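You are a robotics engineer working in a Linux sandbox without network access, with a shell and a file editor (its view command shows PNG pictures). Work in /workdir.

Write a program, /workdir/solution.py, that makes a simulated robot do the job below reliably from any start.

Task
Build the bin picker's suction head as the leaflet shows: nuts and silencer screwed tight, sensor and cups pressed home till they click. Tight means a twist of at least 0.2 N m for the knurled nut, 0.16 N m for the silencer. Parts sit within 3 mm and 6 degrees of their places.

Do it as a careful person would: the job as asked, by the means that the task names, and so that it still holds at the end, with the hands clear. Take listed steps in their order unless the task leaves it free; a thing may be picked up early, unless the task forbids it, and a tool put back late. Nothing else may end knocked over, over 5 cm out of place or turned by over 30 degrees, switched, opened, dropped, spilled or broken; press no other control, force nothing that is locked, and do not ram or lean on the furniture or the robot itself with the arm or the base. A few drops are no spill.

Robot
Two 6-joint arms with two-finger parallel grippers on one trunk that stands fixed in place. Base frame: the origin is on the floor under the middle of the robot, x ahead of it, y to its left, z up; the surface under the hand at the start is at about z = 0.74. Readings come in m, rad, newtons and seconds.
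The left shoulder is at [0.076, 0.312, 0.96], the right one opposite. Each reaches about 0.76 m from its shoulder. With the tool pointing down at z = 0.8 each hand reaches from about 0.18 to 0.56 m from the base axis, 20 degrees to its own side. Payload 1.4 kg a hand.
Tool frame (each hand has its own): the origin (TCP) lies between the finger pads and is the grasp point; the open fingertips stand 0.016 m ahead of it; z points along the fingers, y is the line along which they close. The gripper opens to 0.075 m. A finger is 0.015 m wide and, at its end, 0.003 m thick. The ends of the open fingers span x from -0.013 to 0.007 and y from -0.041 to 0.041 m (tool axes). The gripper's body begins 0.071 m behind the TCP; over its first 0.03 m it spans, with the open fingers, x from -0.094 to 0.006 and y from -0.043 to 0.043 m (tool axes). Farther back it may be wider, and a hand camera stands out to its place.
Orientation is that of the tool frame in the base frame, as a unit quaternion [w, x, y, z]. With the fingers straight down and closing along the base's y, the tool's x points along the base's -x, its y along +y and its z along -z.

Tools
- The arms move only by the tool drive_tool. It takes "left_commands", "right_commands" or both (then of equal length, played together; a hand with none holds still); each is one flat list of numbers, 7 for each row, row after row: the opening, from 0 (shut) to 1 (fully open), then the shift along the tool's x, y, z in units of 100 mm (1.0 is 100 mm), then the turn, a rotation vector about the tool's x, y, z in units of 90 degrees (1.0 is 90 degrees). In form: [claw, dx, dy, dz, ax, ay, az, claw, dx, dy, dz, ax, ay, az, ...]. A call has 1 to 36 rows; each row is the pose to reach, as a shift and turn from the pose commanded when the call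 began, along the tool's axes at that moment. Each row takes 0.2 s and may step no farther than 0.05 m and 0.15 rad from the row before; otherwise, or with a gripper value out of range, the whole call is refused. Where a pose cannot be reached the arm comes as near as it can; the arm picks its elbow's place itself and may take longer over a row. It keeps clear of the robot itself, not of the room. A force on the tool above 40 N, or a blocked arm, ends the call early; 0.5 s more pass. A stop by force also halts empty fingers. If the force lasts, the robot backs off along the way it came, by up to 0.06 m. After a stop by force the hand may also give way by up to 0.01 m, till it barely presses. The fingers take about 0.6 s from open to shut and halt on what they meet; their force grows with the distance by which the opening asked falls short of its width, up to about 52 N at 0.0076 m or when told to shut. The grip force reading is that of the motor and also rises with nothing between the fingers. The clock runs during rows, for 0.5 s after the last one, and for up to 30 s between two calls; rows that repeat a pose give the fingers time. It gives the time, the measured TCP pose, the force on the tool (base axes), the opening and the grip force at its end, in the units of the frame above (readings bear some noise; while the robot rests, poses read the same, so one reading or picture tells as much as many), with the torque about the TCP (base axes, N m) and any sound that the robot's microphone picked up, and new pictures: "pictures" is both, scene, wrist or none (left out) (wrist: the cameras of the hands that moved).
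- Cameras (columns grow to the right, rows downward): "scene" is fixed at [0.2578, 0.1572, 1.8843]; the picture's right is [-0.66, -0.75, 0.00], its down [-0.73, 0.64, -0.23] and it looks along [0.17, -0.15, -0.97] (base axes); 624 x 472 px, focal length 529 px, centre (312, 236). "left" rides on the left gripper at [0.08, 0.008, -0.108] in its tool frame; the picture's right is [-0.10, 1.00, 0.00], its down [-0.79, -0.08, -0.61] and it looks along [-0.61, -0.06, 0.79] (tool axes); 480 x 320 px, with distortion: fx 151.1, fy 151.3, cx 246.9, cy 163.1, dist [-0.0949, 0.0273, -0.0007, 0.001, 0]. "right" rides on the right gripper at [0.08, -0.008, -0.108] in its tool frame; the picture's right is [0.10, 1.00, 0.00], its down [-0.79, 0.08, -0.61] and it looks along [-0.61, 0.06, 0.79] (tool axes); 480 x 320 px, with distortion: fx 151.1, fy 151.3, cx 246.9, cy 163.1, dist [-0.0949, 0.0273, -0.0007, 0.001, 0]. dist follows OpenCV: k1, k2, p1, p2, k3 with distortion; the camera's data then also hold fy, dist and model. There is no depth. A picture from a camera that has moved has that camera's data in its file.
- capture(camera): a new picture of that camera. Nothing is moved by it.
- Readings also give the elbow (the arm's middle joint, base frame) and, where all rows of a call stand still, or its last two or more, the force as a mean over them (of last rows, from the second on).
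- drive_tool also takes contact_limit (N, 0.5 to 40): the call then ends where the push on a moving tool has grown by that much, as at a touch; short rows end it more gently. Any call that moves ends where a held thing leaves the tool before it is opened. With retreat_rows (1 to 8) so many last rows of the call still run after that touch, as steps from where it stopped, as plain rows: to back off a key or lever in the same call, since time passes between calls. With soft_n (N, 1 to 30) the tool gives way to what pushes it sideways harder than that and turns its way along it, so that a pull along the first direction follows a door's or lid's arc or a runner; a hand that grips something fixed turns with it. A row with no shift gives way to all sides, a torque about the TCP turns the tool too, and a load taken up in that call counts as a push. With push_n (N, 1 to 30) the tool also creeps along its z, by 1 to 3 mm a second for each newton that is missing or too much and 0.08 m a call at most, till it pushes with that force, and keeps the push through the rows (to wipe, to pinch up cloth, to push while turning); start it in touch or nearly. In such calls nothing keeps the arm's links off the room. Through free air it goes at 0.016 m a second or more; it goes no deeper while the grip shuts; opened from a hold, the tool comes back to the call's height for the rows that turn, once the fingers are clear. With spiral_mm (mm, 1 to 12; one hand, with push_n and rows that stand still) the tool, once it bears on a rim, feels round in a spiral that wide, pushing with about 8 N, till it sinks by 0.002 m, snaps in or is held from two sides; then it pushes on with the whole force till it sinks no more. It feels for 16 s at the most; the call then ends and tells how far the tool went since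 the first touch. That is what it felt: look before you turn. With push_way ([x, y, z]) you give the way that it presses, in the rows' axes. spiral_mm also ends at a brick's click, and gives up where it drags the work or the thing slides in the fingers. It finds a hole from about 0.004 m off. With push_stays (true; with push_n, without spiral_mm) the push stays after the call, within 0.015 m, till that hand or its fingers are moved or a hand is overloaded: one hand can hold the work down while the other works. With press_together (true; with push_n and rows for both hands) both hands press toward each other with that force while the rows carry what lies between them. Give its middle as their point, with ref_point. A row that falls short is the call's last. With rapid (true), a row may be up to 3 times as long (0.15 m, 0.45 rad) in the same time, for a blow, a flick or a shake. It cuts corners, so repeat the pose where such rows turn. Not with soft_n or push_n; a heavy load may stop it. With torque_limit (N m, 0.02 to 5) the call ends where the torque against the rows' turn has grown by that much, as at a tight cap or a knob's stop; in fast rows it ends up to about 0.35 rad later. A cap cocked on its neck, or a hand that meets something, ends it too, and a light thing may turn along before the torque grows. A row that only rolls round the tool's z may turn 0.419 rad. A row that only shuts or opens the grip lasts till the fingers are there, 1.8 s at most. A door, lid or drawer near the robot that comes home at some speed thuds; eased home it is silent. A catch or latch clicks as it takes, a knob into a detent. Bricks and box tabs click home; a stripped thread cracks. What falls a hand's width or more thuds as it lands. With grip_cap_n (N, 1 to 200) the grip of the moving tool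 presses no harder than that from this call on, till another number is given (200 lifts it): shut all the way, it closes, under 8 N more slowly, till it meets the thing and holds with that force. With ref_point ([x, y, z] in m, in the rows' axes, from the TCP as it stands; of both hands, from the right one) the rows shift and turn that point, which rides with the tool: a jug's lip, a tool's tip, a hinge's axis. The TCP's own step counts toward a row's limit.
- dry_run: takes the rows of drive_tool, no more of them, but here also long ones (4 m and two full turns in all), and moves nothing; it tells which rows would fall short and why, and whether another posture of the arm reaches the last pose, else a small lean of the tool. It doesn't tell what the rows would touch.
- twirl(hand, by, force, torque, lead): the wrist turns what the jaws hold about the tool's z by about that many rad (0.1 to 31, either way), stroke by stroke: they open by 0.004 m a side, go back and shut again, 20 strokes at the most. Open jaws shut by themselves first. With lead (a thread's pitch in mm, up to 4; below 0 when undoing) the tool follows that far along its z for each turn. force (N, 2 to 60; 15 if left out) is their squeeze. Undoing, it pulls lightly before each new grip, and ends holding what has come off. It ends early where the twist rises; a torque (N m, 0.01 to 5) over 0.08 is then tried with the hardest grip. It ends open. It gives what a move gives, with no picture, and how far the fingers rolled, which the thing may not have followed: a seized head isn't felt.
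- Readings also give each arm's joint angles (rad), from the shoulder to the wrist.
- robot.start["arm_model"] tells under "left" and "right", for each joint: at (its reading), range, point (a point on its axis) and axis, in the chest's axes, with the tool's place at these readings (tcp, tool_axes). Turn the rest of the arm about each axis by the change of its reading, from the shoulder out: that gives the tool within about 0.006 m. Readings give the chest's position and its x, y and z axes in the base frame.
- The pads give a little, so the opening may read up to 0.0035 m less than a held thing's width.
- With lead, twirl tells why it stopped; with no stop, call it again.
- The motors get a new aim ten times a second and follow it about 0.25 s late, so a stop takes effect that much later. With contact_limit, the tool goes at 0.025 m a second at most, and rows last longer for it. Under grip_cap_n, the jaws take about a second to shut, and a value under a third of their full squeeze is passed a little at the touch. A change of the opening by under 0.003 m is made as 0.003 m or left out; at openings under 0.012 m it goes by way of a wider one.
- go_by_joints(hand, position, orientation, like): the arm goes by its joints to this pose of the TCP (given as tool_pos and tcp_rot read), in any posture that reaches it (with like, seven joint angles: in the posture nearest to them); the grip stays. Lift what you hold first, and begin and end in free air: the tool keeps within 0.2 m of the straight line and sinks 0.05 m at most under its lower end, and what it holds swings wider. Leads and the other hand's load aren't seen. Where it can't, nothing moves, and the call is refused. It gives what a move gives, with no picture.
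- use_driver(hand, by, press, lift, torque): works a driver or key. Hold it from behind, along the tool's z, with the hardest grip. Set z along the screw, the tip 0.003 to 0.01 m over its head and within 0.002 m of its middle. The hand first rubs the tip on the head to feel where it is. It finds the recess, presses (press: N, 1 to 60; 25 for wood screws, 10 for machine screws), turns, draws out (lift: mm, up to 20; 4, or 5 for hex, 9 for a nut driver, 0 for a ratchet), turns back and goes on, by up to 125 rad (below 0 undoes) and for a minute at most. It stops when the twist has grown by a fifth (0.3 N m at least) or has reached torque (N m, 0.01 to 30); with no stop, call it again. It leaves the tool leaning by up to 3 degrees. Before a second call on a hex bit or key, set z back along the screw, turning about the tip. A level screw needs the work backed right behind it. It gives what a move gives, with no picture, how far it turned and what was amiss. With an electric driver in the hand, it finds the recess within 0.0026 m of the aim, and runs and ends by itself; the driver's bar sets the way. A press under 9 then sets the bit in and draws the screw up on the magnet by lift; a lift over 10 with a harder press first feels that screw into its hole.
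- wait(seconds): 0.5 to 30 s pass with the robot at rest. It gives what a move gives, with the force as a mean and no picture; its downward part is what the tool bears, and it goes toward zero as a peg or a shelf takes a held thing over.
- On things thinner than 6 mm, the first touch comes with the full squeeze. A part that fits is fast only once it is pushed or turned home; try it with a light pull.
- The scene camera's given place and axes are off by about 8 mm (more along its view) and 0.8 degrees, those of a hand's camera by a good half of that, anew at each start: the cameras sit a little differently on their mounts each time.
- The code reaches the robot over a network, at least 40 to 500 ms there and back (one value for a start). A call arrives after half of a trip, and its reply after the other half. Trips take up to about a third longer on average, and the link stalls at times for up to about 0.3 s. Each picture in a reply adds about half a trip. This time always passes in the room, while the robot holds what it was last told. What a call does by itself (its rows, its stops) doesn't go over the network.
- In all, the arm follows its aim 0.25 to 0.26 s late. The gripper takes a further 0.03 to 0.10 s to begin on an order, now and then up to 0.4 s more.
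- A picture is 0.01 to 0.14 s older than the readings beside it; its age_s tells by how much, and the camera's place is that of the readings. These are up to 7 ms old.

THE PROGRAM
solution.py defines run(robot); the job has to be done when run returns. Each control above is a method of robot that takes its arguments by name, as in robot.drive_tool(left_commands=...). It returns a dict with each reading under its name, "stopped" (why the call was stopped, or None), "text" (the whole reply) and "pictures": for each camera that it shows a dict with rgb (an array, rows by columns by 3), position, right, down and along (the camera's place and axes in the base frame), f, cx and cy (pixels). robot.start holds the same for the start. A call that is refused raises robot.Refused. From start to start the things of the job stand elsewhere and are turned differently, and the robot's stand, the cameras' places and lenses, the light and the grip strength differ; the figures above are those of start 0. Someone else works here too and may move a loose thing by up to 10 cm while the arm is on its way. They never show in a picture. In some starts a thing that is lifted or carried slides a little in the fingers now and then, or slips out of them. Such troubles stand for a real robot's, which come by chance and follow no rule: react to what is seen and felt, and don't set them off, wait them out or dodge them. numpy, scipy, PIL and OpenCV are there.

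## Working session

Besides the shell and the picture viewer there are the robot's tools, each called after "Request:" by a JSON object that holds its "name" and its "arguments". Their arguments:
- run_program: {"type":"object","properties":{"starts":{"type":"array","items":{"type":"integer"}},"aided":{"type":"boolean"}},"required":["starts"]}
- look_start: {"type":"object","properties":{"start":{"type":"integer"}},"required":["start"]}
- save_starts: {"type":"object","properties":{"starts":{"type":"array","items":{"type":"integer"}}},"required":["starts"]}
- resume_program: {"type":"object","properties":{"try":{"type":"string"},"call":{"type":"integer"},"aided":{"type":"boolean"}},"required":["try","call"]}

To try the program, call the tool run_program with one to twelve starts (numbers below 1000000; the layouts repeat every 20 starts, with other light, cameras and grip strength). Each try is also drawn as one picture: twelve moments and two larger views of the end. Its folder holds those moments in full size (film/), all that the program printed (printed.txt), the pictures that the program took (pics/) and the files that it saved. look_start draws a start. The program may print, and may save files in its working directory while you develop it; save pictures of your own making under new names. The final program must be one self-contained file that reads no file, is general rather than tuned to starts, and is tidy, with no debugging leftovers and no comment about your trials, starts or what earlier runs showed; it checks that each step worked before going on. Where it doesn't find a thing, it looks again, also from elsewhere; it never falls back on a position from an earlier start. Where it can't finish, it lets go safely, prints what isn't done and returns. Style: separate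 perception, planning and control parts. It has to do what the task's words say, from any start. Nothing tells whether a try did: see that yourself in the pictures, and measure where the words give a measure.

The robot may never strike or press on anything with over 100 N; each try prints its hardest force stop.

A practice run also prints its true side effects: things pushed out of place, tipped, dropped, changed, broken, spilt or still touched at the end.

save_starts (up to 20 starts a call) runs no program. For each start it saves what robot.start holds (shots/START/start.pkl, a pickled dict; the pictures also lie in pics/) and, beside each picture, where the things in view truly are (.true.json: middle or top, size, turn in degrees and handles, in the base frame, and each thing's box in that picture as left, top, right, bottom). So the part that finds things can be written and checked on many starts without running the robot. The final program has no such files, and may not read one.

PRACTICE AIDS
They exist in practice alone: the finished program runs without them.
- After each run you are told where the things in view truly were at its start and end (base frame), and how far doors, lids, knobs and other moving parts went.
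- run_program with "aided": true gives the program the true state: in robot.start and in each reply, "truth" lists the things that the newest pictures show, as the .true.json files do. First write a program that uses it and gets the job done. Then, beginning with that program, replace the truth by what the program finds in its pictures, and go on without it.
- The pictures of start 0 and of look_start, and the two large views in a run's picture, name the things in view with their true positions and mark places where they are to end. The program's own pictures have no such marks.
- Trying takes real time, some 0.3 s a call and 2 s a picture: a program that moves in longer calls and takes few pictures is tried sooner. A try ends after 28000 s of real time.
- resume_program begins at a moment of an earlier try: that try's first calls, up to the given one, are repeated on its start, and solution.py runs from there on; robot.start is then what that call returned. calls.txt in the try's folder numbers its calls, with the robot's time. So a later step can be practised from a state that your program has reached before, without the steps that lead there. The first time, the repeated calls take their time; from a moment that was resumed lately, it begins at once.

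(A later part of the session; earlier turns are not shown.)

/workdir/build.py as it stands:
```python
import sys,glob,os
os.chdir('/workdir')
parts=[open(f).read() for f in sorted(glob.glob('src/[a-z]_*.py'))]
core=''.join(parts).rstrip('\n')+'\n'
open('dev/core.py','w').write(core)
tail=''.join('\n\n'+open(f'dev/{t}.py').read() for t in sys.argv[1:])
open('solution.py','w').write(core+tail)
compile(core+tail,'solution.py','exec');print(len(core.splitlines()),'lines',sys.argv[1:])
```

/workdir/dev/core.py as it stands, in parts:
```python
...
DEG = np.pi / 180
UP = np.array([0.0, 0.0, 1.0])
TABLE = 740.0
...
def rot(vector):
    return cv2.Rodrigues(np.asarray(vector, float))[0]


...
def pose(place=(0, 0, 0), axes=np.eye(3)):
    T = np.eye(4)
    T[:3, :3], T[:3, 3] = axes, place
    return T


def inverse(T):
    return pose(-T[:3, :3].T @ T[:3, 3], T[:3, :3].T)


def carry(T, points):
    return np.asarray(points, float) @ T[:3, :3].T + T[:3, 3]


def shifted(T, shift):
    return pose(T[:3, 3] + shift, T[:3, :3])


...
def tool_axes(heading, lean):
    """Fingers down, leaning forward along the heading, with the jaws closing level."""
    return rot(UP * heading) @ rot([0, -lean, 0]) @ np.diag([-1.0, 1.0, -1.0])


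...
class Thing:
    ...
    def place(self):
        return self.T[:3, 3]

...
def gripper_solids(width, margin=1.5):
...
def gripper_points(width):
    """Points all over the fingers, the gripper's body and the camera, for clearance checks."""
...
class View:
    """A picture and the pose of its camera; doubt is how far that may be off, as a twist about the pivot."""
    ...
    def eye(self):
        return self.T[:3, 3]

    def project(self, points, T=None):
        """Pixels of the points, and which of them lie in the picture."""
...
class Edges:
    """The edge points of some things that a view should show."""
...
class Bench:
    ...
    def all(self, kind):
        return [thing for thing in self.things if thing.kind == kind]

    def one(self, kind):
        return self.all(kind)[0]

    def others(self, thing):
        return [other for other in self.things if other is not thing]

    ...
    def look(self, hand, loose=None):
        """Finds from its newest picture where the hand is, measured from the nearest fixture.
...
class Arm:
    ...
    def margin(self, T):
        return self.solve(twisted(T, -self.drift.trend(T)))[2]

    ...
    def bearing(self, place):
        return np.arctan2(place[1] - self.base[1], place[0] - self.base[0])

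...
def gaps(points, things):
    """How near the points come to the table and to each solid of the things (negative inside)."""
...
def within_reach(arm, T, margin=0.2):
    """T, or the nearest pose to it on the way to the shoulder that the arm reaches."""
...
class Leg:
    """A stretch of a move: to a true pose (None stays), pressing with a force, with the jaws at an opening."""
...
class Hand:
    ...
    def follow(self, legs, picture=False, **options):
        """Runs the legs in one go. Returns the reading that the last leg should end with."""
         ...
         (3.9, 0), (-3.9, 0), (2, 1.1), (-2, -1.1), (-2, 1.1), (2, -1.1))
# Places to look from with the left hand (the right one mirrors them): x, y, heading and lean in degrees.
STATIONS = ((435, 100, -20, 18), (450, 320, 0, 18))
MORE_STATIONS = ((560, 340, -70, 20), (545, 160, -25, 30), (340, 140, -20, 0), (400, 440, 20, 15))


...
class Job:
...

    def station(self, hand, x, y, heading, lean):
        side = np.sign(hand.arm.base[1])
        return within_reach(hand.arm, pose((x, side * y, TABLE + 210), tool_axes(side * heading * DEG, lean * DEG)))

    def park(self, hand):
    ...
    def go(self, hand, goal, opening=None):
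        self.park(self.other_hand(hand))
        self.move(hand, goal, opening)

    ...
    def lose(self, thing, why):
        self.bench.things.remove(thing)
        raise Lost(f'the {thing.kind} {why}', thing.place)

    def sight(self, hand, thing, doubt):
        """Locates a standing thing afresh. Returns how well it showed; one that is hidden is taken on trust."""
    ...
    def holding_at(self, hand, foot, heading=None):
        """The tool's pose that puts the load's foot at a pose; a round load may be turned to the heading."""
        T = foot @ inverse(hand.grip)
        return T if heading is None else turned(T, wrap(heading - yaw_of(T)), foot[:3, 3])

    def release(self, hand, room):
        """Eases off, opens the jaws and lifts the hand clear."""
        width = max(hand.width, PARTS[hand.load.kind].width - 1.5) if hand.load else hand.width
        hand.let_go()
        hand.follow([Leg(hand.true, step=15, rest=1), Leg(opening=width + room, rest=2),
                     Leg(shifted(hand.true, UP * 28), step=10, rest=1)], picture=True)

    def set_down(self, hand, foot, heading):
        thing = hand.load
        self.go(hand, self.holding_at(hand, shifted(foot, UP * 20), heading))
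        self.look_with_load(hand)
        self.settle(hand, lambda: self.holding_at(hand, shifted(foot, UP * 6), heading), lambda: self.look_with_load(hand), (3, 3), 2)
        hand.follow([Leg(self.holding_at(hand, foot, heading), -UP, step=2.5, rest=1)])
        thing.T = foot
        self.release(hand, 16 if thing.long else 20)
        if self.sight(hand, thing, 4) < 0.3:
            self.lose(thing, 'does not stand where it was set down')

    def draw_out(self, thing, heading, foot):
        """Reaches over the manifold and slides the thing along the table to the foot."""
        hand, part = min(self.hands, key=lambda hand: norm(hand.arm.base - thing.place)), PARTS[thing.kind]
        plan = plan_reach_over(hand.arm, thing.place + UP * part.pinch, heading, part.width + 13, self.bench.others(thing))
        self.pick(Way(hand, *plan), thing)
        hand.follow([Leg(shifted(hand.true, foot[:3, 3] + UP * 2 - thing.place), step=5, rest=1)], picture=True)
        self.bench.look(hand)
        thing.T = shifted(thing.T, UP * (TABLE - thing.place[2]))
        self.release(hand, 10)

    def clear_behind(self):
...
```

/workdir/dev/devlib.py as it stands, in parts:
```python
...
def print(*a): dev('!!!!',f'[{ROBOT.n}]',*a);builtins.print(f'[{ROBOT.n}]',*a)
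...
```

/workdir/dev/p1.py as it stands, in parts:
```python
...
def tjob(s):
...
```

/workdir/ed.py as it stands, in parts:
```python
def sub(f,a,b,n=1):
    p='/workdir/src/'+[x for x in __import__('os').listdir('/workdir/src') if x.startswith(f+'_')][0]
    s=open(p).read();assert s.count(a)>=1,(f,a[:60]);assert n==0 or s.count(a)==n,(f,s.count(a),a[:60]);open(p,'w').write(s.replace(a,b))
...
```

```bash
cd /workdir; cut -c1-230 runs/029_start25/dev.txt | tail -42; cat dev/sc.py; cat dev/p1.py | head -30; cat dev/s8.py
```

```text
[5] l move w=75.0 F=[2.7 1.6 -0.5] Mz=0.05 off=[0.3 0.9 1.1] [0.2 0.1 -0.1]
[8] r move w=75.0 F=[0.7 0.9 -0.6] Mz=0.00 off=[1.5 -0.4 1.7] [-0.4 0.2 0.0]
[9] l move q=0.94 sur=[1.7 -1.2 -1.1]  w=75.0 F=[-0.5 -0.4 -1.4] Mz=0.01 off=[1.2 -0.5 1.5] [-0.3 1.4 0.1]
SURVEY [565.8 50.3 740.0] 0.6 gasket[-0.7 -1.1] plate[0.0 0.3] large cup[-0.5 -0.1] large cup[-0.5 0.2] small cup[-0.7 -0.3] small cup[-0.9 -1.0] sensor[-0.4 -0.7] nozzle[-0.5 -0.8] filter[-0.4 -0.9] filter[-0.5 -0.7] filter[-0.3 
######## clear call 9 t=46 cpu=22 real=86
---- pick silencer [613.1 -135.6 740.0] r c=3.1 ln=30 h=-13>[41]
[10] l move w=75.0 F=[1.1 0.6 1.4] Mz=-0.04 off=[0.5 -0.2 0.3] [-0.0 -0.2 -0.3]
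[11] r move q=1.00 sur=[0.4 1.4 -0.6] silencer:0.92 w=45.1 F=[-2.8 -1.0 0.3] Mz=-0.02 off=[0.1 2.2 -0.1] [0.0 -0.4 0.2] TRUE=[ 610 -136  758] 0/-76 e-t=[1.0 -0.8 -0.2]
[12] r settle q=0.98 sur=[1.4 -1.8 -0.3]  w=45.1 F=[6.4 1.6 0.3] Mz=0.06 off=[0.9 -1.0 0.3] [0.1 -0.1 -0.0]
[13] r pick q=0.97 sur=[-0.4 1.2 0.3]  w=30.8 F=[1.9 0.9 1.4] Mz=-0.02
[14] r move q=0.79 sur=[-0.1 -2.4 -1.1]  w=30.8 F=[-1.2 -0.6 0.7] Mz=-0.02 off=[-0.7 -5.6 -2.9] [-0.2 0.3 -0.4] TRUE=[398  -5 776] 0/-21 e-t=[0.3 0.2 -1.2]
      load q=0.85 moved=[-0.1 0.2 0.9] [0.1 -0.1 -0.0] foot=[399.0 -5.6 757.9] rv=[-0.0 0.3 54.6] e-t=[0.2 0.3 -0.3]
[15] r settle q=0.90 sur=[-1.6 -0.8 0.4]  w=30.8 F=[-1.2 -1.0 1.1] Mz=-0.01 off=[-0.2 -1.0 1.0] [-0.1 0.1 0.2] TRUE=[401   0 764] 1/-20 e-t=[-2.1 -0.1 0.7]
      load q=0.85 moved=[-0.1 0.1 -0.0] [0.1 -0.1 0.0] foot=[399.6 -0.9 746.9] rv=[-0.0 0.1 55.2] e-t=[-2.1 -0.0 0.7]
[16] r set_down w=30.8 F=[0.2 -1.1 3.7] Mz=0.01 off=[-0.6 -1.3 0.3] [-0.3 0.2 0.2]
[17] r release q=1.00 sur=[-1.1 -1.3 -0.6] silencer:1.00 w=50.7 F=[2.9 2.0 -2.8] Mz=0.01 off=[-0.5 -0.6 1.1] [0.1 0.0 0.5] TRUE=[400   0 758] 0/-20 e-t=[-1.2 -0.5 -0.2]
---- pick nut [605.3 208.3 740.0] l c=9.0 ln=17 h=1>
[18] r move w=50.7 F=[0.7 -0.9 0.4] Mz=0.04 off=[-0.9 -0.0 -0.1] [-0.2 0.0 -0.0]
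[19] l move q=0.94 sur=[-11.2 1.7 -7.7]  w=40.9 F=[-13.3 2.5 0.0] Mz=-0.08 off=[-8.0 0.5 -5.8] [0.2 1.2 -0.1]
[20] l settle q=0.88 sur=[5.2 0.7 12.1]  w=40.9 F=[13.7 -2.1 -2.4] Mz=0.03 off=[5.1 0.1 6.8] [-0.2 -1.3 0.2]
[21] l settle q=0.89 sur=[0.9 0.7 1.1]  w=40.9 F=[-8.3 2.1 -0.2] Mz=-0.02 off=[-0.7 1.1 2.1] [0.1 0.1 -0.1]
[22] l settle q=0.88 sur=[-2.8 0.2 -1.2]  w=40.9 F=[9.8 -1.5 -1.4] Mz=0.01 off=[0.4 -0.1 -1.2] [-0.1 -0.5 -0.0]
[23] l pick q=0.88 sur=[1.1 -0.4 1.4]  w=25.5 F=[-4.9 1.1 0.3] Mz=0.00
[24] l draw_out q=0.88 sur=[6.7 -2.0 2.7]  w=25.5 F=[2.6 -0.6 -0.7] Mz=0.03 off=[4.3 -0.6 1.7] [-0.1 0.2 0.3] TRUE=[614 254 758] 0/-109 e-t=[-3.2 -0.7 -6.6]
######## end call 25 t=96 cpu=26 real=153
# cached survey views, aligned on the true layout
from s2 import *
import core,os
NAMES={'filter cartridge':'filter','ejector nozzle':'nozzle','gasket':'gasket','cup plate':'plate','knurled nut':'nut','silencer':'silencer','proximity sensor':'sensor','large suction cup':'large cup','small suction cup':'small cup'}
def true_bench(s,truth=None):
    o=np.array([50,-50,0])*(s%20==16);b=Bench()
    b.things=[Thing('manifold',pose(np.array([565.5,49.5,740])+o)),Thing('rack',pose(np.array([476,-285,740])+o)),Thing('tray',pose(np.array([476,385,740])+o))]
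    for t in truth or pickle.load(open(f'/workdir/dev/truth{s%20}.pkl','rb')):
        k=NAMES.get(t['name'])
        if k: b.things.append(Thing(k,pose(np.r_[np.array(t['centre'][:2])*1e3,TABLE+KIT[k][1]])))
    return b
def cached(run):
    f=f'/workdir/dev/cache/{os.path.basename(run)}.pkl';s=int(run.split('start')[1]);b=true_bench(s)
    if not os.path.exists(f):
        vs,_=views_of(run);vs=[v for v in vs if align(v,b.things,{},(0.1,0.2,0))[0]>0.5]
        pickle.dump([(v.picture,v.T,v.image.max()*0+v.image.mean((0,1))/v.picture['rgb'].mean((0,1)),v.riders) for v in vs],open(f,'wb'))
    return s,b,[View(p,T,gain=g,riders=r) for p,T,g,r in pickle.load(open(f,'rb'))]
RUNS=sorted(glob.glob('/workdir/runs/02[24]_start*'))
if __name__=='__main__':
    os.makedirs('cache',exist_ok=True)
    for r in RUNS[int(sys.argv[1])::2]: print(r,len(cached(r)[2]))
from replay import *
import time
NAMES={'filter cartridge':'filter','ejector nozzle':'nozzle','gasket':'gasket','cup plate':'plate','knurled nut':'nut','silencer':'silencer','proximity sensor':'sensor','large suction cup':'large cup','small suction cup':'small cup'}
def tjob(s):
    class Rb: start=pickle.load(open(f'/workdir/shots/{s}/start.pkl','rb'))
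    job=Job(Rb);b=job.bench
    for t in pickle.load(open(f'/workdir/dev/truth{s}.pkl','rb')):
        k=NAMES.get(t['name'])
        if k: b.things.append(Thing(k,pose([t['centre'][0]*1e3,t['centre'][1]*1e3,t['foot_top_z'][0]*1e3],rot(UP*(t['yaw']+90)*DEG))))
    o=np.array([50,-50,0])*(s==16)
    for k,p in(('manifold',(565.8,49.8)),('rack',(476,-285)),('tray',(476,385))): b.things.append(Thing(k,pose(np.r_[p,TABLE]+o)))
    return job
def desc(w): return f"{w.hand.side[0]} c={w.cost:.1f} ln={np.degrees(np.arccos(-w.grasp[2,2])):.0f} h={yaw_of(w.grasp)/DEG:.0f}>{'' if w.headings is None else np.degrees(w.headings).round().astype(int).tolist()}"
if __name__=='__main__':
  for s in map(int,sys.argv[1:]):
    job=tjob(s);b=job.bench;t0=time.time();o=[]
    while job.to_do:
        kind,y=job.to_do[0];part=PARTS[kind];seat,mouth=job.on_manifold(y,part.seat),job.on_manifold(y,part.mouth)
        places=sorted(p for k,p in job.to_do if k==kind);c=sorted((t for t in b.all(kind) if not t.fitted),key=lambda t:t.place[1])
        if len(c)==len(places):
          thing=c[places.index(y)]
          foot=shifted(mouth,-UP*(part.depth+1)) if part.finish=='drop' else seat;sc=part.finish=='screw'
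          if s in(0,16) or sc:
            w=job.best_way(thing,foot,sc);x=f'{kind}{thing.place[:2].astype(int).tolist()} {desc(w)}'
            if w.cost>job.EASY and not thing.long:
                spot=job.free_spot(thing);x+=f' RELAY {spot[:2,3].astype(int).tolist()} {desc(job.best_way(thing,spot))} | {desc(job.best_way(Thing(kind,spot),foot,sc))}'
            o.append(x)
          thing.T,thing.fitted=seat,True
        job.to_do.pop(0)
    print(s,f'{time.time()-t0:.0f}s',*o,sep='\n   ' if s in(0,16) else ' ;; ')
from replay import *
ims=[]
for s in (5,25,45,65):
    run=Run(f'029_start{s}');r=run.LOOKS[0];b,h,l=run.scene(r);v=h.view((0,)*6)
    G=b.one('manifold').T@inverse(pose((565.5,49.5,740)));t=Thing('nut',G@pose((608,207,740)))
    c=Chart(v,[x for x in b.things if x.kind in('manifold','gasket','plate')]);g=c.guesses('nut',TABLE,8)
    sup=fit([v],[t],{t:(6,6,0,0,0,0)},(4,2.5,1.5),near(b.things,t.place,200),steady=True)[t]
    print(s,r['call'],sup,[(round(float(a),2),T[:2,3]) for a,T in g])
    p=v.project(carry(t.T,[(0,0,8)]))[0][0];x,y=int(479-p[0]),int(319-p[1]);box=(x-50,y-40,x+50,y+40)
    ims+=[overlay(v,[],4,box),overlay(v,b.things+[t],4,box)]
grid(ims,4)
```

```bash
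cd /workdir/dev; export OMP_NUM_THREADS=1 OPENBLAS_NUM_THREADS=1; cat > p4.py <<'E'
from p1 import *
job=tjob(5);h=job.hands[0];nut=max(job.bench.all('nut'),key=lambda t:t.place[0]);print(nut.place)
for z in(130,170,210):
 for y in(300,340,380):
  for lean in(20,30,40,50):
   for spin in(80,95):
    T=within_reach(h.arm,pose((760,y,TABLE+z),tool_axes(0,lean*DEG)@rot(UP*spin*DEG)))
    v=View(h.picture,T@h.mount,riders=[(gripper_solids(75),inverse(h.mount))])
    e=Edges(v,[nut],job.bench.others(nut));m=Edges(v,[job.bench.one('manifold')],job.bench.things)
    print(z,y,lean,spin,T[:3,3].round(),'eye',v.eye.round(),'margin',round(h.arm.margin(T),2),'nut',len(e.points),v.project(nut.place[None])[0].round(),'man',len(m.points),'gap',gaps(carry(T,gripper_points(75)),job.bench.things).min().round())
E
python3 p4.py | awk 'NR%2==1'
```

```text
[608.0 207.0 740.0]
130 300 20 95 [645.0 300.0 870.0] eye [622.0 379.0 976.0] margin 0.21 nut 45 [[215.0 170.0]] man 10 gap 44.0
130 300 30 95 [685.0 300.0 870.0] eye [644.0 379.0 970.0] margin 0.24 nut 0 [[184.0 187.0]] man 11 gap 51.0
130 300 40 95 [725.0 300.0 870.0] eye [667.0 379.0 962.0] margin 0.23 nut 3 [[151.0 213.0]] man 59 gap 60.0
130 300 50 95 [760.0 300.0 870.0] eye [687.0 379.0 950.0] margin 0.21 nut 53 [[116.0 251.0]] man 12 gap 73.0
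130 340 20 95 [645.0 333.0 870.0] eye [622.0 412.0 976.0] margin 0.23 nut 54 [[220.0 183.0]] man 10 gap 57.0
130 340 30 95 [685.0 336.0 870.0] eye [644.0 415.0 970.0] margin 0.27 nut 0 [[192.0 200.0]] man 2 gap 63.0
130 340 40 95 [725.0 338.0 870.0] eye [667.0 417.0 962.0] margin 0.26 nut 0 [[164.0 226.0]] man 17 gap 60.0
130 340 50 95 [760.0 340.0 870.0] eye [687.0 419.0 950.0] margin 0.24 nut 47 [[135.0 262.0]] man 7 gap 73.0
130 380 20 95 [646.0 367.0 870.0] eye [623.0 446.0 976.0] margin 0.22 nut 53 [[225.0 194.0]] man 8 gap 57.0
130 380 30 95 [685.0 371.0 870.0] eye [644.0 450.0 970.0] margin 0.25 nut 0 [[199.0 211.0]] man 0 gap 65.0
130 380 40 95 [725.0 376.0 870.0] eye [667.0 455.0 962.0] margin 0.24 nut 0 [[174.0 236.0]] man 5 gap 73.0
130 380 50 95 [760.0 380.0 870.0] eye [687.0 459.0 950.0] margin 0.22 nut 0 [[151.0 271.0]] man 1 gap 73.0
170 300 20 95 [630.0 300.0 910.0] eye [607.0 379.0 1016.0] margin 0.23 nut 53 [[219.0 157.0]] man 35 gap 77.0
170 300 30 95 [675.0 300.0 910.0] eye [634.0 379.0 1010.0] margin 0.22 nut 4 [[185.0 173.0]] man 12 gap 72.0
170 300 40 95 [715.0 300.0 910.0] eye [657.0 379.0 1002.0] margin 0.24 nut 31 [[152.0 196.0]] man 59 gap 83.0
170 300 50 95 [750.0 300.0 910.0] eye [677.0 379.0 990.0] margin 0.26 nut 53 [[117.0 229.0]] man 54 gap 87.0
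170 340 20 95 [630.0 333.0 910.0] eye [607.0 412.0 1016.0] margin 0.26 nut 53 [[223.0 169.0]] man 33 gap 84.0
170 340 30 95 [675.0 335.0 910.0] eye [634.0 414.0 1010.0] margin 0.25 nut 0 [[192.0 186.0]] man 0 gap 79.0
170 340 40 95 [715.0 337.0 910.0] eye [657.0 416.0 1002.0] margin 0.27 nut 0 [[163.0 209.0]] man 36 gap 87.0
170 340 50 95 [755.0 340.0 910.0] eye [682.0 419.0 990.0] margin 0.22 nut 53 [[131.0 243.0]] man 46 gap 89.0
170 380 20 95 [631.0 365.0 910.0] eye [608.0 444.0 1016.0] margin 0.24 nut 53 [[227.0 179.0]] man 44 gap 97.0
170 380 30 95 [676.0 370.0 910.0] eye [634.0 449.0 1010.0] margin 0.23 nut 0 [[198.0 196.0]] man 0 gap 92.0
170 380 40 95 [715.0 375.0 910.0] eye [657.0 454.0 1002.0] margin 0.25 nut 0 [[172.0 219.0]] man 7 gap 96.0
170 380 50 95 [750.0 379.0 910.0] eye [677.0 458.0 990.0] margin 0.27 nut 25 [[148.0 250.0]] man 10 gap 91.0
210 300 20 95 [615.0 300.0 950.0] eye [592.0 379.0 1056.0] margin 0.2 nut 53 [[222.0 147.0]] man 93 gap 109.0
210 300 30 95 [660.0 300.0 950.0] eye [619.0 379.0 1050.0] margin 0.22 nut 32 [[188.0 161.0]] man 17 gap 104.0
210 300 40 95 [705.0 300.0 950.0] eye [647.0 379.0 1042.0] margin 0.2 nut 53 [[153.0 183.0]] man 65 gap 108.0
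210 300 50 95 [740.0 300.0 950.0] eye [667.0 379.0 1030.0] margin 0.26 nut 53 [[118.0 212.0]] man 84 gap 106.0
210 340 20 95 [615.0 332.0 950.0] eye [592.0 411.0 1056.0] margin 0.23 nut 53 [[225.0 157.0]] man 84 gap 111.0
210 340 30 95 [660.0 334.0 950.0] eye [619.0 413.0 1050.0] margin 0.24 nut 0 [[194.0 173.0]] man 5 gap 112.0
210 340 40 95 [705.0 337.0 950.0] eye [647.0 416.0 1042.0] margin 0.23 nut 3 [[163.0 195.0]] man 25 gap 108.0
210 340 50 95 [745.0 339.0 950.0] eye [672.0 418.0 1030.0] margin 0.21 nut 51 [[130.0 226.0]] man 68 gap 117.0
210 380 20 95 [616.0 364.0 950.0] eye [593.0 442.0 1056.0] margin 0.21 nut 53 [[228.0 167.0]] man 81 gap 124.0
210 380 30 95 [661.0 369.0 950.0] eye [619.0 448.0 1050.0] margin 0.23 nut 0 [[200.0 183.0]] man 0 gap 119.0
210 380 40 95 [705.0 374.0 950.0] eye [647.0 453.0 1042.0] margin 0.21 nut 0 [[171.0 205.0]] man 12 gap 116.0
210 380 50 95 [740.0 378.0 950.0] eye [667.0 457.0 1030.0] margin 0.27 nut 37 [[145.0 234.0]] man 55 gap 121.0
```

```bash
cd /workdir/dev; export OMP_NUM_THREADS=1 OPENBLAS_NUM_THREADS=1; cat > p4.py <<'E'
from p1 import *
job=tjob(5);h=job.hands[0];nut=max(job.bench.all('nut'),key=lambda t:t.place[0]);job.bench.things.remove(nut)
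nuts=[Thing('nut',pose((608,y,TABLE))) for y in(260,207,160,110,50)]
for z in(170,210):
 for y in(100,150,200):
  for lean in(30,40,50):
   for spin in(70,90):
    p=np.array([760,y,TABLE+z]);hd=h.arm.bearing(p)
    T=within_reach(h.arm,pose(p,tool_axes(hd,lean*DEG)@rot(UP*spin*DEG)))
    v=View(h.picture,T@h.mount,riders=[(gripper_solids(75),inverse(h.mount))])
    e=[len(Edges(v,[n],job.bench.things).points) for n in nuts];m=Edges(v,[job.bench.one('manifold')],job.bench.things)
    print(z,y,lean,spin,T[:3,3].round(),'eye',v.eye.round(),'m',round(h.arm.margin(T),2),'nut',e,v.project(nut.place[None])[0].round(),'man',len(m.points),'gap',gaps(carry(T,gripper_points(75)),job.bench.things).min().round())
E
python3 p4.py
```

```text
170 100 30 70 [630.0 137.0 910.0] eye [583.0 231.0 993.0] m 0.26 nut [0, 53, 50, 50, 46] [[168.0 45.0]] man 134 gap 42.0
170 100 30 90 [645.0 133.0 910.0] eye [621.0 223.0 1007.0] m 0.27 nut [53, 52, 53, 53, 7] [[148.0 82.0]] man 135 gap 47.0
170 100 40 70 [673.0 125.0 910.0] eye [613.0 223.0 979.0] m 0.23 nut [0, 44, 53, 53, 48] [[82.0 24.0]] man 119 gap 62.0
170 100 40 90 [688.0 121.0 910.0] eye [649.0 215.0 997.0] m 0.22 nut [9, 54, 54, 53, 41] [[82.0 97.0]] man 82 gap 67.0
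170 100 50 70 [712.0 114.0 910.0] eye [641.0 215.0 964.0] m 0.22 nut [0, 0, 23, 54, 52] [[-474.0 -215.0]] man 144 gap 68.0
170 100 50 90 [722.0 111.0 910.0] eye [669.0 209.0 985.0] m 0.25 nut [0, 0, 53, 53, 51] [[-57.0 112.0]] man 92 gap 72.0
170 150 30 70 [643.0 175.0 910.0] eye [589.0 266.0 993.0] m 0.22 nut [53, 54, 53, 53, 25] [[169.0 76.0]] man 125 gap 46.0
170 150 30 90 [657.0 172.0 910.0] eye [628.0 260.0 1007.0] m 0.22 nut [52, 53, 53, 38, 7] [[159.0 108.0]] man 86 gap 53.0
170 150 40 70 [682.0 167.0 910.0] eye [615.0 260.0 979.0] m 0.26 nut [12, 53, 53, 53, 48] [[105.0 72.0]] man 156 gap 63.0
170 150 40 90 [696.0 164.0 910.0] eye [651.0 255.0 997.0] m 0.25 nut [53, 53, 52, 54, 0] [[108.0 125.0]] man 97 gap 67.0
170 150 50 70 [721.0 158.0 910.0] eye [644.0 254.0 964.0] m 0.25 nut [0, 6, 53, 54, 48] [[-64.0 48.0]] man 168 gap 70.0
170 150 50 90 [736.0 155.0 910.0] eye [676.0 250.0 985.0] m 0.2 nut [0, 39, 54, 52, 9] [[23.0 155.0]] man 86 gap 72.0
170 200 30 70 [646.0 216.0 910.0] eye [586.0 303.0 993.0] m 0.27 nut [54, 53, 53, 53, 0] [[172.0 103.0]] man 105 gap 57.0
170 200 30 90 [666.0 213.0 910.0] eye [630.0 299.0 1007.0] m 0.21 nut [54, 54, 53, 0, 6] [[168.0 131.0]] man 68 gap 64.0
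170 200 40 70 [691.0 210.0 910.0] eye [618.0 299.0 979.0] m 0.24 nut [52, 53, 53, 53, 48] [[114.0 106.0]] man 170 gap 71.0
170 200 40 90 [706.0 208.0 910.0] eye [654.0 296.0 997.0] m 0.23 nut [54, 52, 53, 19, 0] [[124.0 150.0]] man 86 gap 71.0
170 200 50 70 [730.0 204.0 910.0] eye [647.0 295.0 964.0] m 0.23 nut [0, 32, 54, 54, 49] [[11.0 114.0]] man 170 gap 78.0
170 200 50 90 [740.0 203.0 910.0] eye [675.0 293.0 985.0] m 0.26 nut [16, 54, 52, 53, 18] [[67.0 180.0]] man 82 gap 72.0
210 100 30 70 [616.0 141.0 950.0] eye [568.0 235.0 1033.0] m 0.24 nut [7, 46, 46, 47, 47] [[175.0 44.0]] man 166 gap 82.0
210 100 30 90 [630.0 137.0 950.0] eye [607.0 227.0 1047.0] m 0.26 nut [53, 53, 54, 53, 24] [[158.0 78.0]] man 184 gap 82.0
210 100 40 70 [659.0 129.0 950.0] eye [599.0 227.0 1019.0] m 0.24 nut [0, 53, 53, 53, 48] [[102.0 26.0]] man 169 gap 78.0
210 100 40 90 [673.0 125.0 950.0] eye [634.0 219.0 1037.0] m 0.25 nut [51, 53, 53, 54, 47] [[99.0 91.0]] man 134 gap 82.0
210 100 50 70 [698.0 118.0 950.0] eye [627.0 219.0 1004.0] m 0.27 nut [0, 0, 46, 53, 48] [[-167.0 -86.0]] man 148 gap 91.0
210 100 50 90 [712.0 114.0 950.0] eye [659.0 212.0 1025.0] m 0.24 nut [0, 16, 53, 52, 51] [[-6.0 105.0]] man 103 gap 96.0
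210 150 30 70 [628.0 178.0 950.0] eye [574.0 269.0 1033.0] m 0.2 nut [53, 48, 48, 48, 48] [[175.0 71.0]] man 144 gap 82.0
210 150 30 90 [643.0 175.0 950.0] eye [613.0 263.0 1047.0] m 0.22 nut [44, 53, 53, 53, 9] [[167.0 101.0]] man 123 gap 82.0
210 150 40 70 [672.0 169.0 950.0] eye [605.0 263.0 1019.0] m 0.2 nut [19, 53, 53, 53, 48] [[112.0 65.0]] man 179 gap 80.0
210 150 40 90 [687.0 166.0 950.0] eye [641.0 257.0 1037.0] m 0.2 nut [53, 53, 54, 54, 11] [[115.0 117.0]] man 107 gap 86.0
210 150 50 70 [711.0 160.0 950.0] eye [634.0 256.0 1004.0] m 0.23 nut [0, 14, 54, 53, 48] [[-23.0 43.0]] man 166 gap 94.0
210 150 50 90 [721.0 158.0 950.0] eye [662.0 253.0 1025.0] m 0.27 nut [0, 53, 52, 53, 50] [[49.0 139.0]] man 102 gap 96.0
210 200 30 70 [631.0 218.0 950.0] eye [572.0 305.0 1033.0] m 0.25 nut [53, 47, 47, 47, 22] [[178.0 95.0]] man 126 gap 82.0
210 200 30 90 [651.0 216.0 950.0] eye [616.0 301.0 1047.0] m 0.2 nut [53, 54, 53, 7, 7] [[174.0 121.0]] man 85 gap 82.0
210 200 40 70 [676.0 212.0 950.0] eye [603.0 301.0 1019.0] m 0.26 nut [53, 53, 53, 53, 48] [[123.0 95.0]] man 187 gap 88.0
210 200 40 90 [691.0 210.0 950.0] eye [639.0 298.0 1037.0] m 0.26 nut [53, 54, 54, 54, 0] [[131.0 138.0]] man 87 gap 93.0
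210 200 50 70 [720.0 206.0 950.0] eye [637.0 296.0 1004.0] m 0.21 nut [0, 47, 54, 53, 48] [[27.0 98.0]] man 178 gap 99.0
210 200 50 90 [730.0 204.0 950.0] eye [665.0 294.0 1025.0] m 0.25 nut [39, 54, 53, 53, 0] [[76.0 164.0]] man 122 gap 97.0
```

```bash
cd /workdir; cat ed.py; cat > e1.py <<'E'
from ed import *
sub('g','''# Places to look from with the left hand (the right one mirrors them): x, y, heading and lean in degrees.
STATIONS = ((435, 100, -20, 18), (450, 320, 0, 18))
MORE_STATIONS = ((560, 340, -70, 20), (545, 160, -25, 30), (340, 140, -20, 0), (400, 440, 20, 15))
''','''# Places to look from with the left hand (the right one mirrors them): x, y, and heading, lean and roll in degrees.
STATIONS = ((435, 100, -20, 18), (450, 320, 0, 18))
MORE_STATIONS = ((685, 210, -8, 40, 75), (545, 160, -25, 30), (340, 140, -20, 0), (400, 440, 20, 15))
''')
sub('g','''    def station(self, hand, x, y, heading, lean):
        side = np.sign(hand.arm.base[1])
        return within_reach(hand.arm, pose((x, side * y, TABLE + 210), tool_axes(side * heading * DEG, lean * DEG)))
''','''    def station(self, hand, x, y, heading, lean, roll=0):
        side = np.sign(hand.arm.base[1])
        axes = tool_axes(side * heading * DEG, lean * DEG) @ rot(UP * side * roll * DEG)
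        return within_reach(hand.arm, pose((x, side * y, TABLE + 210), axes))
''')
sub('g','''        thing.T = foot
        self.release(hand, 16 if thing.long else 20)
        if self.sight(hand, thing, 4) < 0.3:
            self.lose(thing, 'does not stand where it was set down')
''','''        self.leave_at(hand, foot, 16 if thing.long else 20)

    def leave_at(self, hand, foot, room):
        thing = hand.load
        thing.T = foot
        self.release(hand, room)
        if self.sight(hand, thing, 4) < 0.3:
            self.lose(thing, 'does not stand where it was set down')
''')
sub('g','''        hand.follow([Leg(shifted(hand.true, foot[:3, 3] + UP * 2 - thing.place), step=5, rest=1)], picture=True)
        self.bench.look(hand)
        thing.T = shifted(thing.T, UP * (TABLE - thing.place[2]))
        self.release(hand, 10)
''','''        hand.follow([Leg(shifted(hand.true, foot[:3, 3] + UP - thing.place), step=5, rest=1)], picture=True)
        self.bench.look(hand)
        self.leave_at(hand, pose(np.r_[thing.place[:2], TABLE]), 10)
''')
sub('g','''        thing = hand.load
        self.go(hand, self.holding_at(hand, shifted(foot, UP * 20), heading))''','''        thing = hand.load
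        self.go(hand, self.holding_at(hand, shifted(foot, UP * 20), heading))''')
E
python3 e1.py; python3 build.py devlib x16
```

```text
def sub(f,a,b,n=1):
    p='/workdir/src/'+[x for x in __import__('os').listdir('/workdir/src') if x.startswith(f+'_')][0]
    s=open(p).read();assert s.count(a)>=1,(f,a[:60]);assert n==0 or s.count(a)==n,(f,s.count(a),a[:60]);open(p,'w').write(s.replace(a,b))
def cut(f,a,b):
    p='/workdir/src/'+[x for x in __import__('os').listdir('/workdir/src') if x.startswith(f+'_')][0]
    s=open(p).read();i=s.index(a);j=s.index(b,i) if b else len(s);open(p,'w').write(s[:i]+s[j:]);return s[i:j]
def put(f,a,b,new):
    p='/workdir/src/'+[x for x in __import__('os').listdir('/workdir/src') if x.startswith(f+'_')][0]
    s=open(p).read();i=s.index(a);j=s.index(b,i) if b else len(s);open(p,'w').write(s[:i]+new+s[j:])
1604 lines ['devlib', 'x16']
```

Request:
{"name": "run_program", "arguments": {"starts": [5,45,65,85], "aided": true}}

```text
start 5: the program ran to its end; ended at 96 s after 24 calls; force stops 0; side effects: none; picture: runs/030_start5/film.png
truly, at the start (base frame, m): filter cartridge middle [0.476, -0.18, 0.757], turned -90.0 degrees; filter cartridge middle [0.476, -0.264, 0.757], turned -90.0 degrees; filter cartridge middle [0.476, -0.306, 0.757], turned -90.0 degrees; filter cartridge middle [0.476, -0.39, 0.757], turned -90.0 degrees; ejector nozzle middle [0.476, -0.222, 0.764], turned -90.0 degrees; gasket middle [0.581, -0.305, 0.756], turned -90.0 degrees; cup plate middle [0.581, 0.405, 0.769], turned -90.0 degrees; knurled nut middle [0.416, 0.11, 0.748], turned -90.0 degrees; knurled nut middle [0.608, 0.207, 0.748], turned -110.0 degrees; silencer middle [0.61, -0.136, 0.758], turned -76.0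 degrees; proximity sensor middle [0.476, -0.348, 0.766], turned -90.0 degrees; large suction cup middle [0.476, 0.478, 0.763], turned -90.0 degrees; small suction cup middle [0.476, 0.416, 0.763], turned -90.0 degrees; small suction cup middle [0.476, 0.292, 0.763], turned -90.0 degrees; large suction cup middle [0.476, 0.354, 0.763], turned -90.0 degrees
truly, at the end (base frame, m): filter cartridge middle [0.476, -0.18, 0.757], turned -90.0 degrees; filter cartridge middle [0.476, -0.264, 0.757], turned -90.0 degrees; filter cartridge middle [0.476, -0.306, 0.757], turned -90.0 degrees; filter cartridge middle [0.476, -0.39, 0.757], turned -90.0 degrees; ejector nozzle middle [0.476, -0.222, 0.764], turned -90.0 degrees; gasket middle [0.581, -0.305, 0.756], turned -90.0 degrees; cup plate middle [0.581, 0.405, 0.769], turned -90.0 degrees; knurled nut middle [0.416, 0.11, 0.748], turned -90.0 degrees; knurled nut middle [0.682, 0.271, 0.748], turned -90.0 degrees; silencer middle [0.4, -0.001, 0.758], turned -21.0 degrees; proximity sensor middle [0.476, -0.348, 0.766], turned -90.0 degrees; large suction cup middle [0.476, 0.478, 0.763], turned -90.0 degrees; small suction cup middle [0.476, 0.292, 0.763], turned -90.0 degrees; large suction cup middle [0.476, 0.354, 0.763], turned -90.0 degrees; leaflet middle [0.859, 0.001, 0.873], turned -87.0 degrees; notepad middle [0.801, 0.52, 0.744], turned -82.0 degrees
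Traceback (most recent call last):
  File "solution.py", line 1700, in run
    try: globals().get('exp',_run)(robot)
         ~~~~~~~~~~~~~~~~~~~~~~~~~^^^^^^^
  File "solution.py", line 1725, in exp
    job=Job(robot);job.survey();mark('clear');job.clear_behind()
                                              ~~~~~~~~~~~~~~~~^^
  File "solution.py", line 1390, in clear_behind
    self.pick(way, thing)
    ~~~~~~~~~^^^^^^^^^^^^
  File "solution.py", line 1712, in g
    def g(self,*a,**k): before(self,*a,**k);return f(self,*a,**k)
                                                   ~^^^^^^^^^^^^^
  File "solution.py", line 1338, in pick
    raise Trouble(f'the jaws closed to {hand.width:.0f} mm on the {thing.kind}')
core.Trouble: the jaws closed to 0 mm on the nut

start 45: the program ran to its end; ended at 83 s after 19 calls; force stops 0; side effects: none; picture: runs/030_start45/film.png
truly, at the start (base frame, m): filter cartridge middle [0.476, -0.18, 0.757], turned -90.0 degrees; filter cartridge middle [0.476, -0.264, 0.757], turned -90.0 degrees; filter cartridge middle [0.476, -0.306, 0.757], turned -90.0 degrees; filter cartridge middle [0.476, -0.39, 0.757], turned -90.0 degrees; ejector nozzle middle [0.476, -0.222, 0.764], turned -90.0 degrees; gasket middle [0.581, -0.305, 0.756], turned -90.0 degrees; cup plate middle [0.581, 0.405, 0.769], turned -90.0 degrees; knurled nut middle [0.416, 0.11, 0.748], turned -90.0 degrees; knurled nut middle [0.608, 0.207, 0.748], turned -110.0 degrees; silencer middle [0.611, -0.136, 0.758], turned -76.0 degrees; proximity sensor middle [0.476, -0.348, 0.766], turned -90.0 degrees; large suction cup middle [0.476, 0.478, 0.763], turned -90.0 degrees; small suction cup middle [0.476, 0.416, 0.763], turned -90.0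 degrees; small suction cup middle [0.476, 0.292, 0.763], turned -90.0 degrees; large suction cup middle [0.476, 0.354, 0.763], turned -90.0 degrees
truly, at the end (base frame, m): filter cartridge middle [0.476, -0.18, 0.757], turned -90.0 degrees; filter cartridge middle [0.476, -0.264, 0.757], turned -90.0 degrees; filter cartridge middle [0.476, -0.306, 0.757], turned -90.0 degrees; filter cartridge middle [0.476, -0.39, 0.757], turned -90.0 degrees; ejector nozzle middle [0.476, -0.222, 0.764], turned -90.0 degrees; gasket middle [0.581, -0.305, 0.756], turned -90.0 degrees; cup plate middle [0.581, 0.405, 0.769], turned -90.0 degrees; knurled nut middle [0.416, 0.11, 0.748], turned -90.0 degrees; silencer middle [0.398, -0.001, 0.758], turned -20.0 degrees; proximity sensor middle [0.476, -0.348, 0.766], turned -90.0 degrees; large suction cup middle [0.476, 0.478, 0.763], turned -90.0 degrees; small suction cup middle [0.476, 0.292, 0.763], turned -90.0 degrees; large suction cup middle [0.476, 0.354, 0.763], turned -90.0 degrees; leaflet middle [0.859, 0.001, 0.873], turned -87.0 degrees; notepad middle [0.801, 0.52, 0.744], turned -82.0 degrees
Traceback (most recent call last):
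  File "solution.py", line 1700, in run
    try: globals().get('exp',_run)(robot)
         ~~~~~~~~~~~~~~~~~~~~~~~~~^^^^^^^
  File "solution.py", line 1725, in exp
    job=Job(robot);job.survey();mark('clear');job.clear_behind()
                                              ~~~~~~~~~~~~~~~~^^
  File "solution.py", line 1393, in clear_behind
    self.draw_out(thing, yaw_of(across), across @ pose((x, np.copysign(205, y), 0)))
    ~~~~~~~~~~~~~^^^^^^^^^^^^^^^^^^^^^^^^^^^^^^^^^^^^^^^^^^^^^^^^^^^^^^^^^^^^^^^^^^^
  File "solution.py", line 1375, in draw_out
    self.pick(Way(hand, *plan), thing)
    ~~~~~~~~~^^^^^^^^^^^^^^^^^^^^^^^^^
  File "solution.py", line 1712, in g
    def g(self,*a,**k): before(self,*a,**k);return f(self,*a,**k)
                                                   ~^^^^^^^^^^^^^
  File "solution.py", line 1334, in pick
    self.approach(way, thing)
    ~~~~~~~~~~~~~^^^^^^^^^^^^
  File "solution.py", line 1329, in approach
    self.lose(thing, 'is not where it was')
    ~~~~~~~~~^^^^^^^^^^^^^^^^^^^^^^^^^^^^^^
  File "solution.py", line 1269, in lose
    raise Lost(f'the {thing.kind} {why}', thing.place)
core.Lost: the nut is not where it was

start 65: the program ran to its end; ended at 94 s after 25 calls; force stops 1, the hardest at 40 N; side effects: sh nut2 is still touched; picture: runs/030_start65/film.png
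truly, at the start (base frame, m): filter cartridge middle [0.476, -0.18, 0.757], turned -90.0 degrees; filter cartridge middle [0.476, -0.264, 0.757], turned -90.0 degrees; filter cartridge middle [0.476, -0.306, 0.757], turned -90.0 degrees; filter cartridge middle [0.476, -0.39, 0.757], turned -90.0 degrees; ejector nozzle middle [0.476, -0.222, 0.764], turned -90.0 degrees; gasket middle [0.581, -0.305, 0.756], turned -90.0 degrees; cup plate middle [0.581, 0.405, 0.769], turned -90.0 degrees; knurled nut middle [0.416, 0.11, 0.748], turned -90.0 degrees; knurled nut middle [0.608, 0.207, 0.748], turned -110.0 degrees; silencer middle [0.61, -0.136, 0.758], turned -76.0 degrees; proximity sensor middle [0.476, -0.348, 0.766], turned -90.0 degrees; large suction cup middle [0.476, 0.478, 0.763], turned -90.0 degrees; small suction cup middle [0.476, 0.416, 0.763], turned -90.0 degrees; small suction cup middle [0.476, 0.292, 0.763], turned -90.0 degrees; large suction cup middle [0.476, 0.354, 0.763], turned -90.0 degrees
truly, at the end (base frame, m): filter cartridge middle [0.476, -0.18, 0.757], turned -90.0 degrees; filter cartridge middle [0.476, -0.264, 0.757], turned -90.0 degrees; filter cartridge middle [0.476, -0.306, 0.757], turned -90.0 degrees; filter cartridge middle [0.476, -0.39, 0.757], turned -90.0 degrees; ejector nozzle middle [0.476, -0.222, 0.764], turned -90.0 degrees; gasket middle [0.581, -0.305, 0.756], turned -90.0 degrees; cup plate middle [0.581, 0.405, 0.769], turned -90.0 degrees; knurled nut middle [0.416, 0.11, 0.748], turned -90.0 degrees; silencer middle [0.399, -0.002, 0.758], turned -20.0 degrees; proximity sensor middle [0.476, -0.348, 0.766], turned -90.0 degrees; large suction cup middle [0.476, 0.478, 0.763], turned -90.0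 degrees; small suction cup middle [0.476, 0.416, 0.763], turned -90.0 degrees; small suction cup middle [0.476, 0.292, 0.763], turned -90.0 degrees; large suction cup middle [0.476, 0.354, 0.763], turned -90.0 degrees; leaflet middle [0.859, 0.001, 0.873], turned -87.0 degrees; notepad middle [0.801, 0.52, 0.744], turned -82.0 degrees
Traceback (most recent call last):
  File "solution.py", line 1700, in run
    try: globals().get('exp',_run)(robot)
         ~~~~~~~~~~~~~~~~~~~~~~~~~^^^^^^^
  File "solution.py", line 1725, in exp
    job=Job(robot);job.survey();mark('clear');job.clear_behind()
                                              ~~~~~~~~~~~~~~~~^^
  File "solution.py", line 1391, in clear_behind
    self.set_down(way.hand, spot, way.heading)
    ~~~~~~~~~~~~~^^^^^^^^^^^^^^^^^^^^^^^^^^^^^
  File "solution.py", line 1358, in set_down
    self.go(hand, self.holding_at(hand, shifted(foot, UP * 20), heading))
    ~~~~~~~^^^^^^^^^^^^^^^^^^^^^^^^^^^^^^^^^^^^^^^^^^^^^^^^^^^^^^^^^^^^^^
  File "solution.py", line 1210, in go
    self.move(hand, goal, opening)
    ~~~~~~~~~^^^^^^^^^^^^^^^^^^^^^
  File "solution.py", line 1206, in move
    hand.travel([Leg(start, step=8), *legs, Leg(goal, opening=opening, step=20, rest=1)], picture)
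    ~~~~~~~~~~~^^^^^^^^^^^^^^^^^^^^^^^^^^^^^^^^^^^^^^^^^^^^^^^^^^^^^^^^^^^^^^^^^^^^^^^^^^^^^^^^^^^
  File "solution.py", line 1098, in travel
    wanted = self.follow(legs, picture)
  File "solution.py", line 1662, in follow
    try: return _follow(self,legs,picture,**o)
                ~~~~~~~^^^^^^^^^^^^^^^^^^^^^^^
  File "solution.py", line 1091, in follow
    raise Stopped(f"the {self.side} arm was stopped: {reply['stopped'] or 'out of reach'}")
core.Stopped: the left arm was stopped: stopped in row 9 (left hand): the force on the tool passed its limit at 40 N (the readings are from after the stop); the commanded pose is now the measured one

start 85: the program ran to its end; ended at 85 s after 20 calls; force stops 1, the hardest at 40 N; side effects: none; picture: runs/030_start85/film.png
truly, at the start (base frame, m): filter cartridge middle [0.476, -0.18, 0.757], turned -90.0 degrees; filter cartridge middle [0.476, -0.264, 0.757], turned -90.0 degrees; filter cartridge middle [0.476, -0.306, 0.757], turned -90.0 degrees; filter cartridge middle [0.476, -0.39, 0.757], turned -90.0 degrees; ejector nozzle middle [0.476, -0.222, 0.764], turned -90.0 degrees; gasket middle [0.581, -0.305, 0.756], turned -90.0 degrees; cup plate middle [0.581, 0.405, 0.769], turned -90.0 degrees; knurled nut middle [0.416, 0.11, 0.748], turned -90.0 degrees; knurled nut middle [0.608, 0.207, 0.748], turned -110.0 degrees; silencer middle [0.611, -0.136, 0.758], turned -76.0 degrees; proximity sensor middle [0.476, -0.348, 0.766], turned -90.0 degrees; large suction cup middle [0.476, 0.478, 0.763], turned -90.0 degrees; small suction cup middle [0.476, 0.416, 0.763], turned -90.0 degrees; small suction cup middle [0.476, 0.292, 0.763], turned -90.0 degrees; large suction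 cup middle [0.476, 0.354, 0.763], turned -90.0 degrees
truly, at the end (base frame, m): filter cartridge middle [0.476, -0.18, 0.757], turned -90.0 degrees; filter cartridge middle [0.476, -0.264, 0.757], turned -90.0 degrees; filter cartridge middle [0.476, -0.306, 0.757], turned -90.0 degrees; filter cartridge middle [0.476, -0.39, 0.757], turned -90.0 degrees; ejector nozzle middle [0.476, -0.222, 0.764], turned -90.0 degrees; gasket middle [0.581, -0.305, 0.756], turned -90.0 degrees; cup plate middle [0.581, 0.405, 0.769], turned -90.0 degrees; knurled nut middle [0.416, 0.11, 0.748], turned -90.0 degrees; knurled nut middle [0.608, 0.207, 0.748], turned -110.0 degrees; silencer middle [0.399, -0.001, 0.758], turned -11.0 degrees; proximity sensor middle [0.476, -0.348, 0.766], turned -90.0 degrees; large suction cup middle [0.476, 0.478, 0.763], turned -90.0 degrees; small suction cup middle [0.476, 0.416, 0.763], turned -90.0 degrees; small suction cup middle [0.476, 0.292, 0.763], turned -90.0 degrees; leaflet middle [0.859, 0.001, 0.873], turned -87.0 degrees; notepad middle [0.801, 0.52, 0.744], turned -82.0 degrees
Traceback (most recent call last):
  File "solution.py", line 1700, in run
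    try: globals().get('exp',_run)(robot)
         ~~~~~~~~~~~~~~~~~~~~~~~~~^^^^^^^
  File "solution.py", line 1725, in exp
    job=Job(robot);job.survey();mark('clear');job.clear_behind()
                                              ~~~~~~~~~~~~~~~~^^
  File "solution.py", line 1393, in clear_behind
    self.draw_out(thing, yaw_of(across), across @ pose((x, np.copysign(205, y), 0)))
    ~~~~~~~~~~~~~^^^^^^^^^^^^^^^^^^^^^^^^^^^^^^^^^^^^^^^^^^^^^^^^^^^^^^^^^^^^^^^^^^^
  File "solution.py", line 1375, in draw_out
    self.pick(Way(hand, *plan), thing)
    ~~~~~~~~~^^^^^^^^^^^^^^^^^^^^^^^^^
  File "solution.py", line 1712, in g
    def g(self,*a,**k): before(self,*a,**k);return f(self,*a,**k)
                                                   ~^^^^^^^^^^^^^
  File "solution.py", line 1334, in pick
    self.approach(way, thing)
    ~~~~~~~~~~~~~^^^^^^^^^^^^
  File "solution.py", line 1327, in approach
    self.go(hand, shifted(way.grasp, UP * 30), PARTS[thing.kind].width + (16 if thing.long else 13))
    ~~~~~~~^^^^^^^^^^^^^^^^^^^^^^^^^^^^^^^^^^^^^^^^^^^^^^^^^^^^^^^^^^^^^^^^^^^^^^^^^^^^^^^^^^^^^^^^^
  File "solution.py", line 1210, in go
    self.move(hand, goal, opening)
    ~~~~~~~~~^^^^^^^^^^^^^^^^^^^^^
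  File "solution.py", line 1206, in move
    hand.travel([Leg(start, step=8), *legs, Leg(goal, opening=opening, step=20, rest=1)], picture)
    ~~~~~~~~~~~^^^^^^^^^^^^^^^^^^^^^^^^^^^^^^^^^^^^^^^^^^^^^^^^^^^^^^^^^^^^^^^^^^^^^^^^^^^^^^^^^^^
  File "solution.py", line 1098, in travel
    wanted = self.follow(legs, picture)
  File "solution.py", line 1662, in follow
    try: return _follow(self,legs,picture,**o)
                ~~~~~~~^^^^^^^^^^^^^^^^^^^^^^^
  File "solution.py", line 1091, in follow
    raise Stopped(f"the {self.side} arm was stopped: {reply['stopped'] or 'out of reach'}")
core.Stopped: the left arm was stopped: stopped in row 20 (left hand): the force on the tool passed its limit at 40 N (the readings are from after the stop); the commanded pose is now the measured one
```

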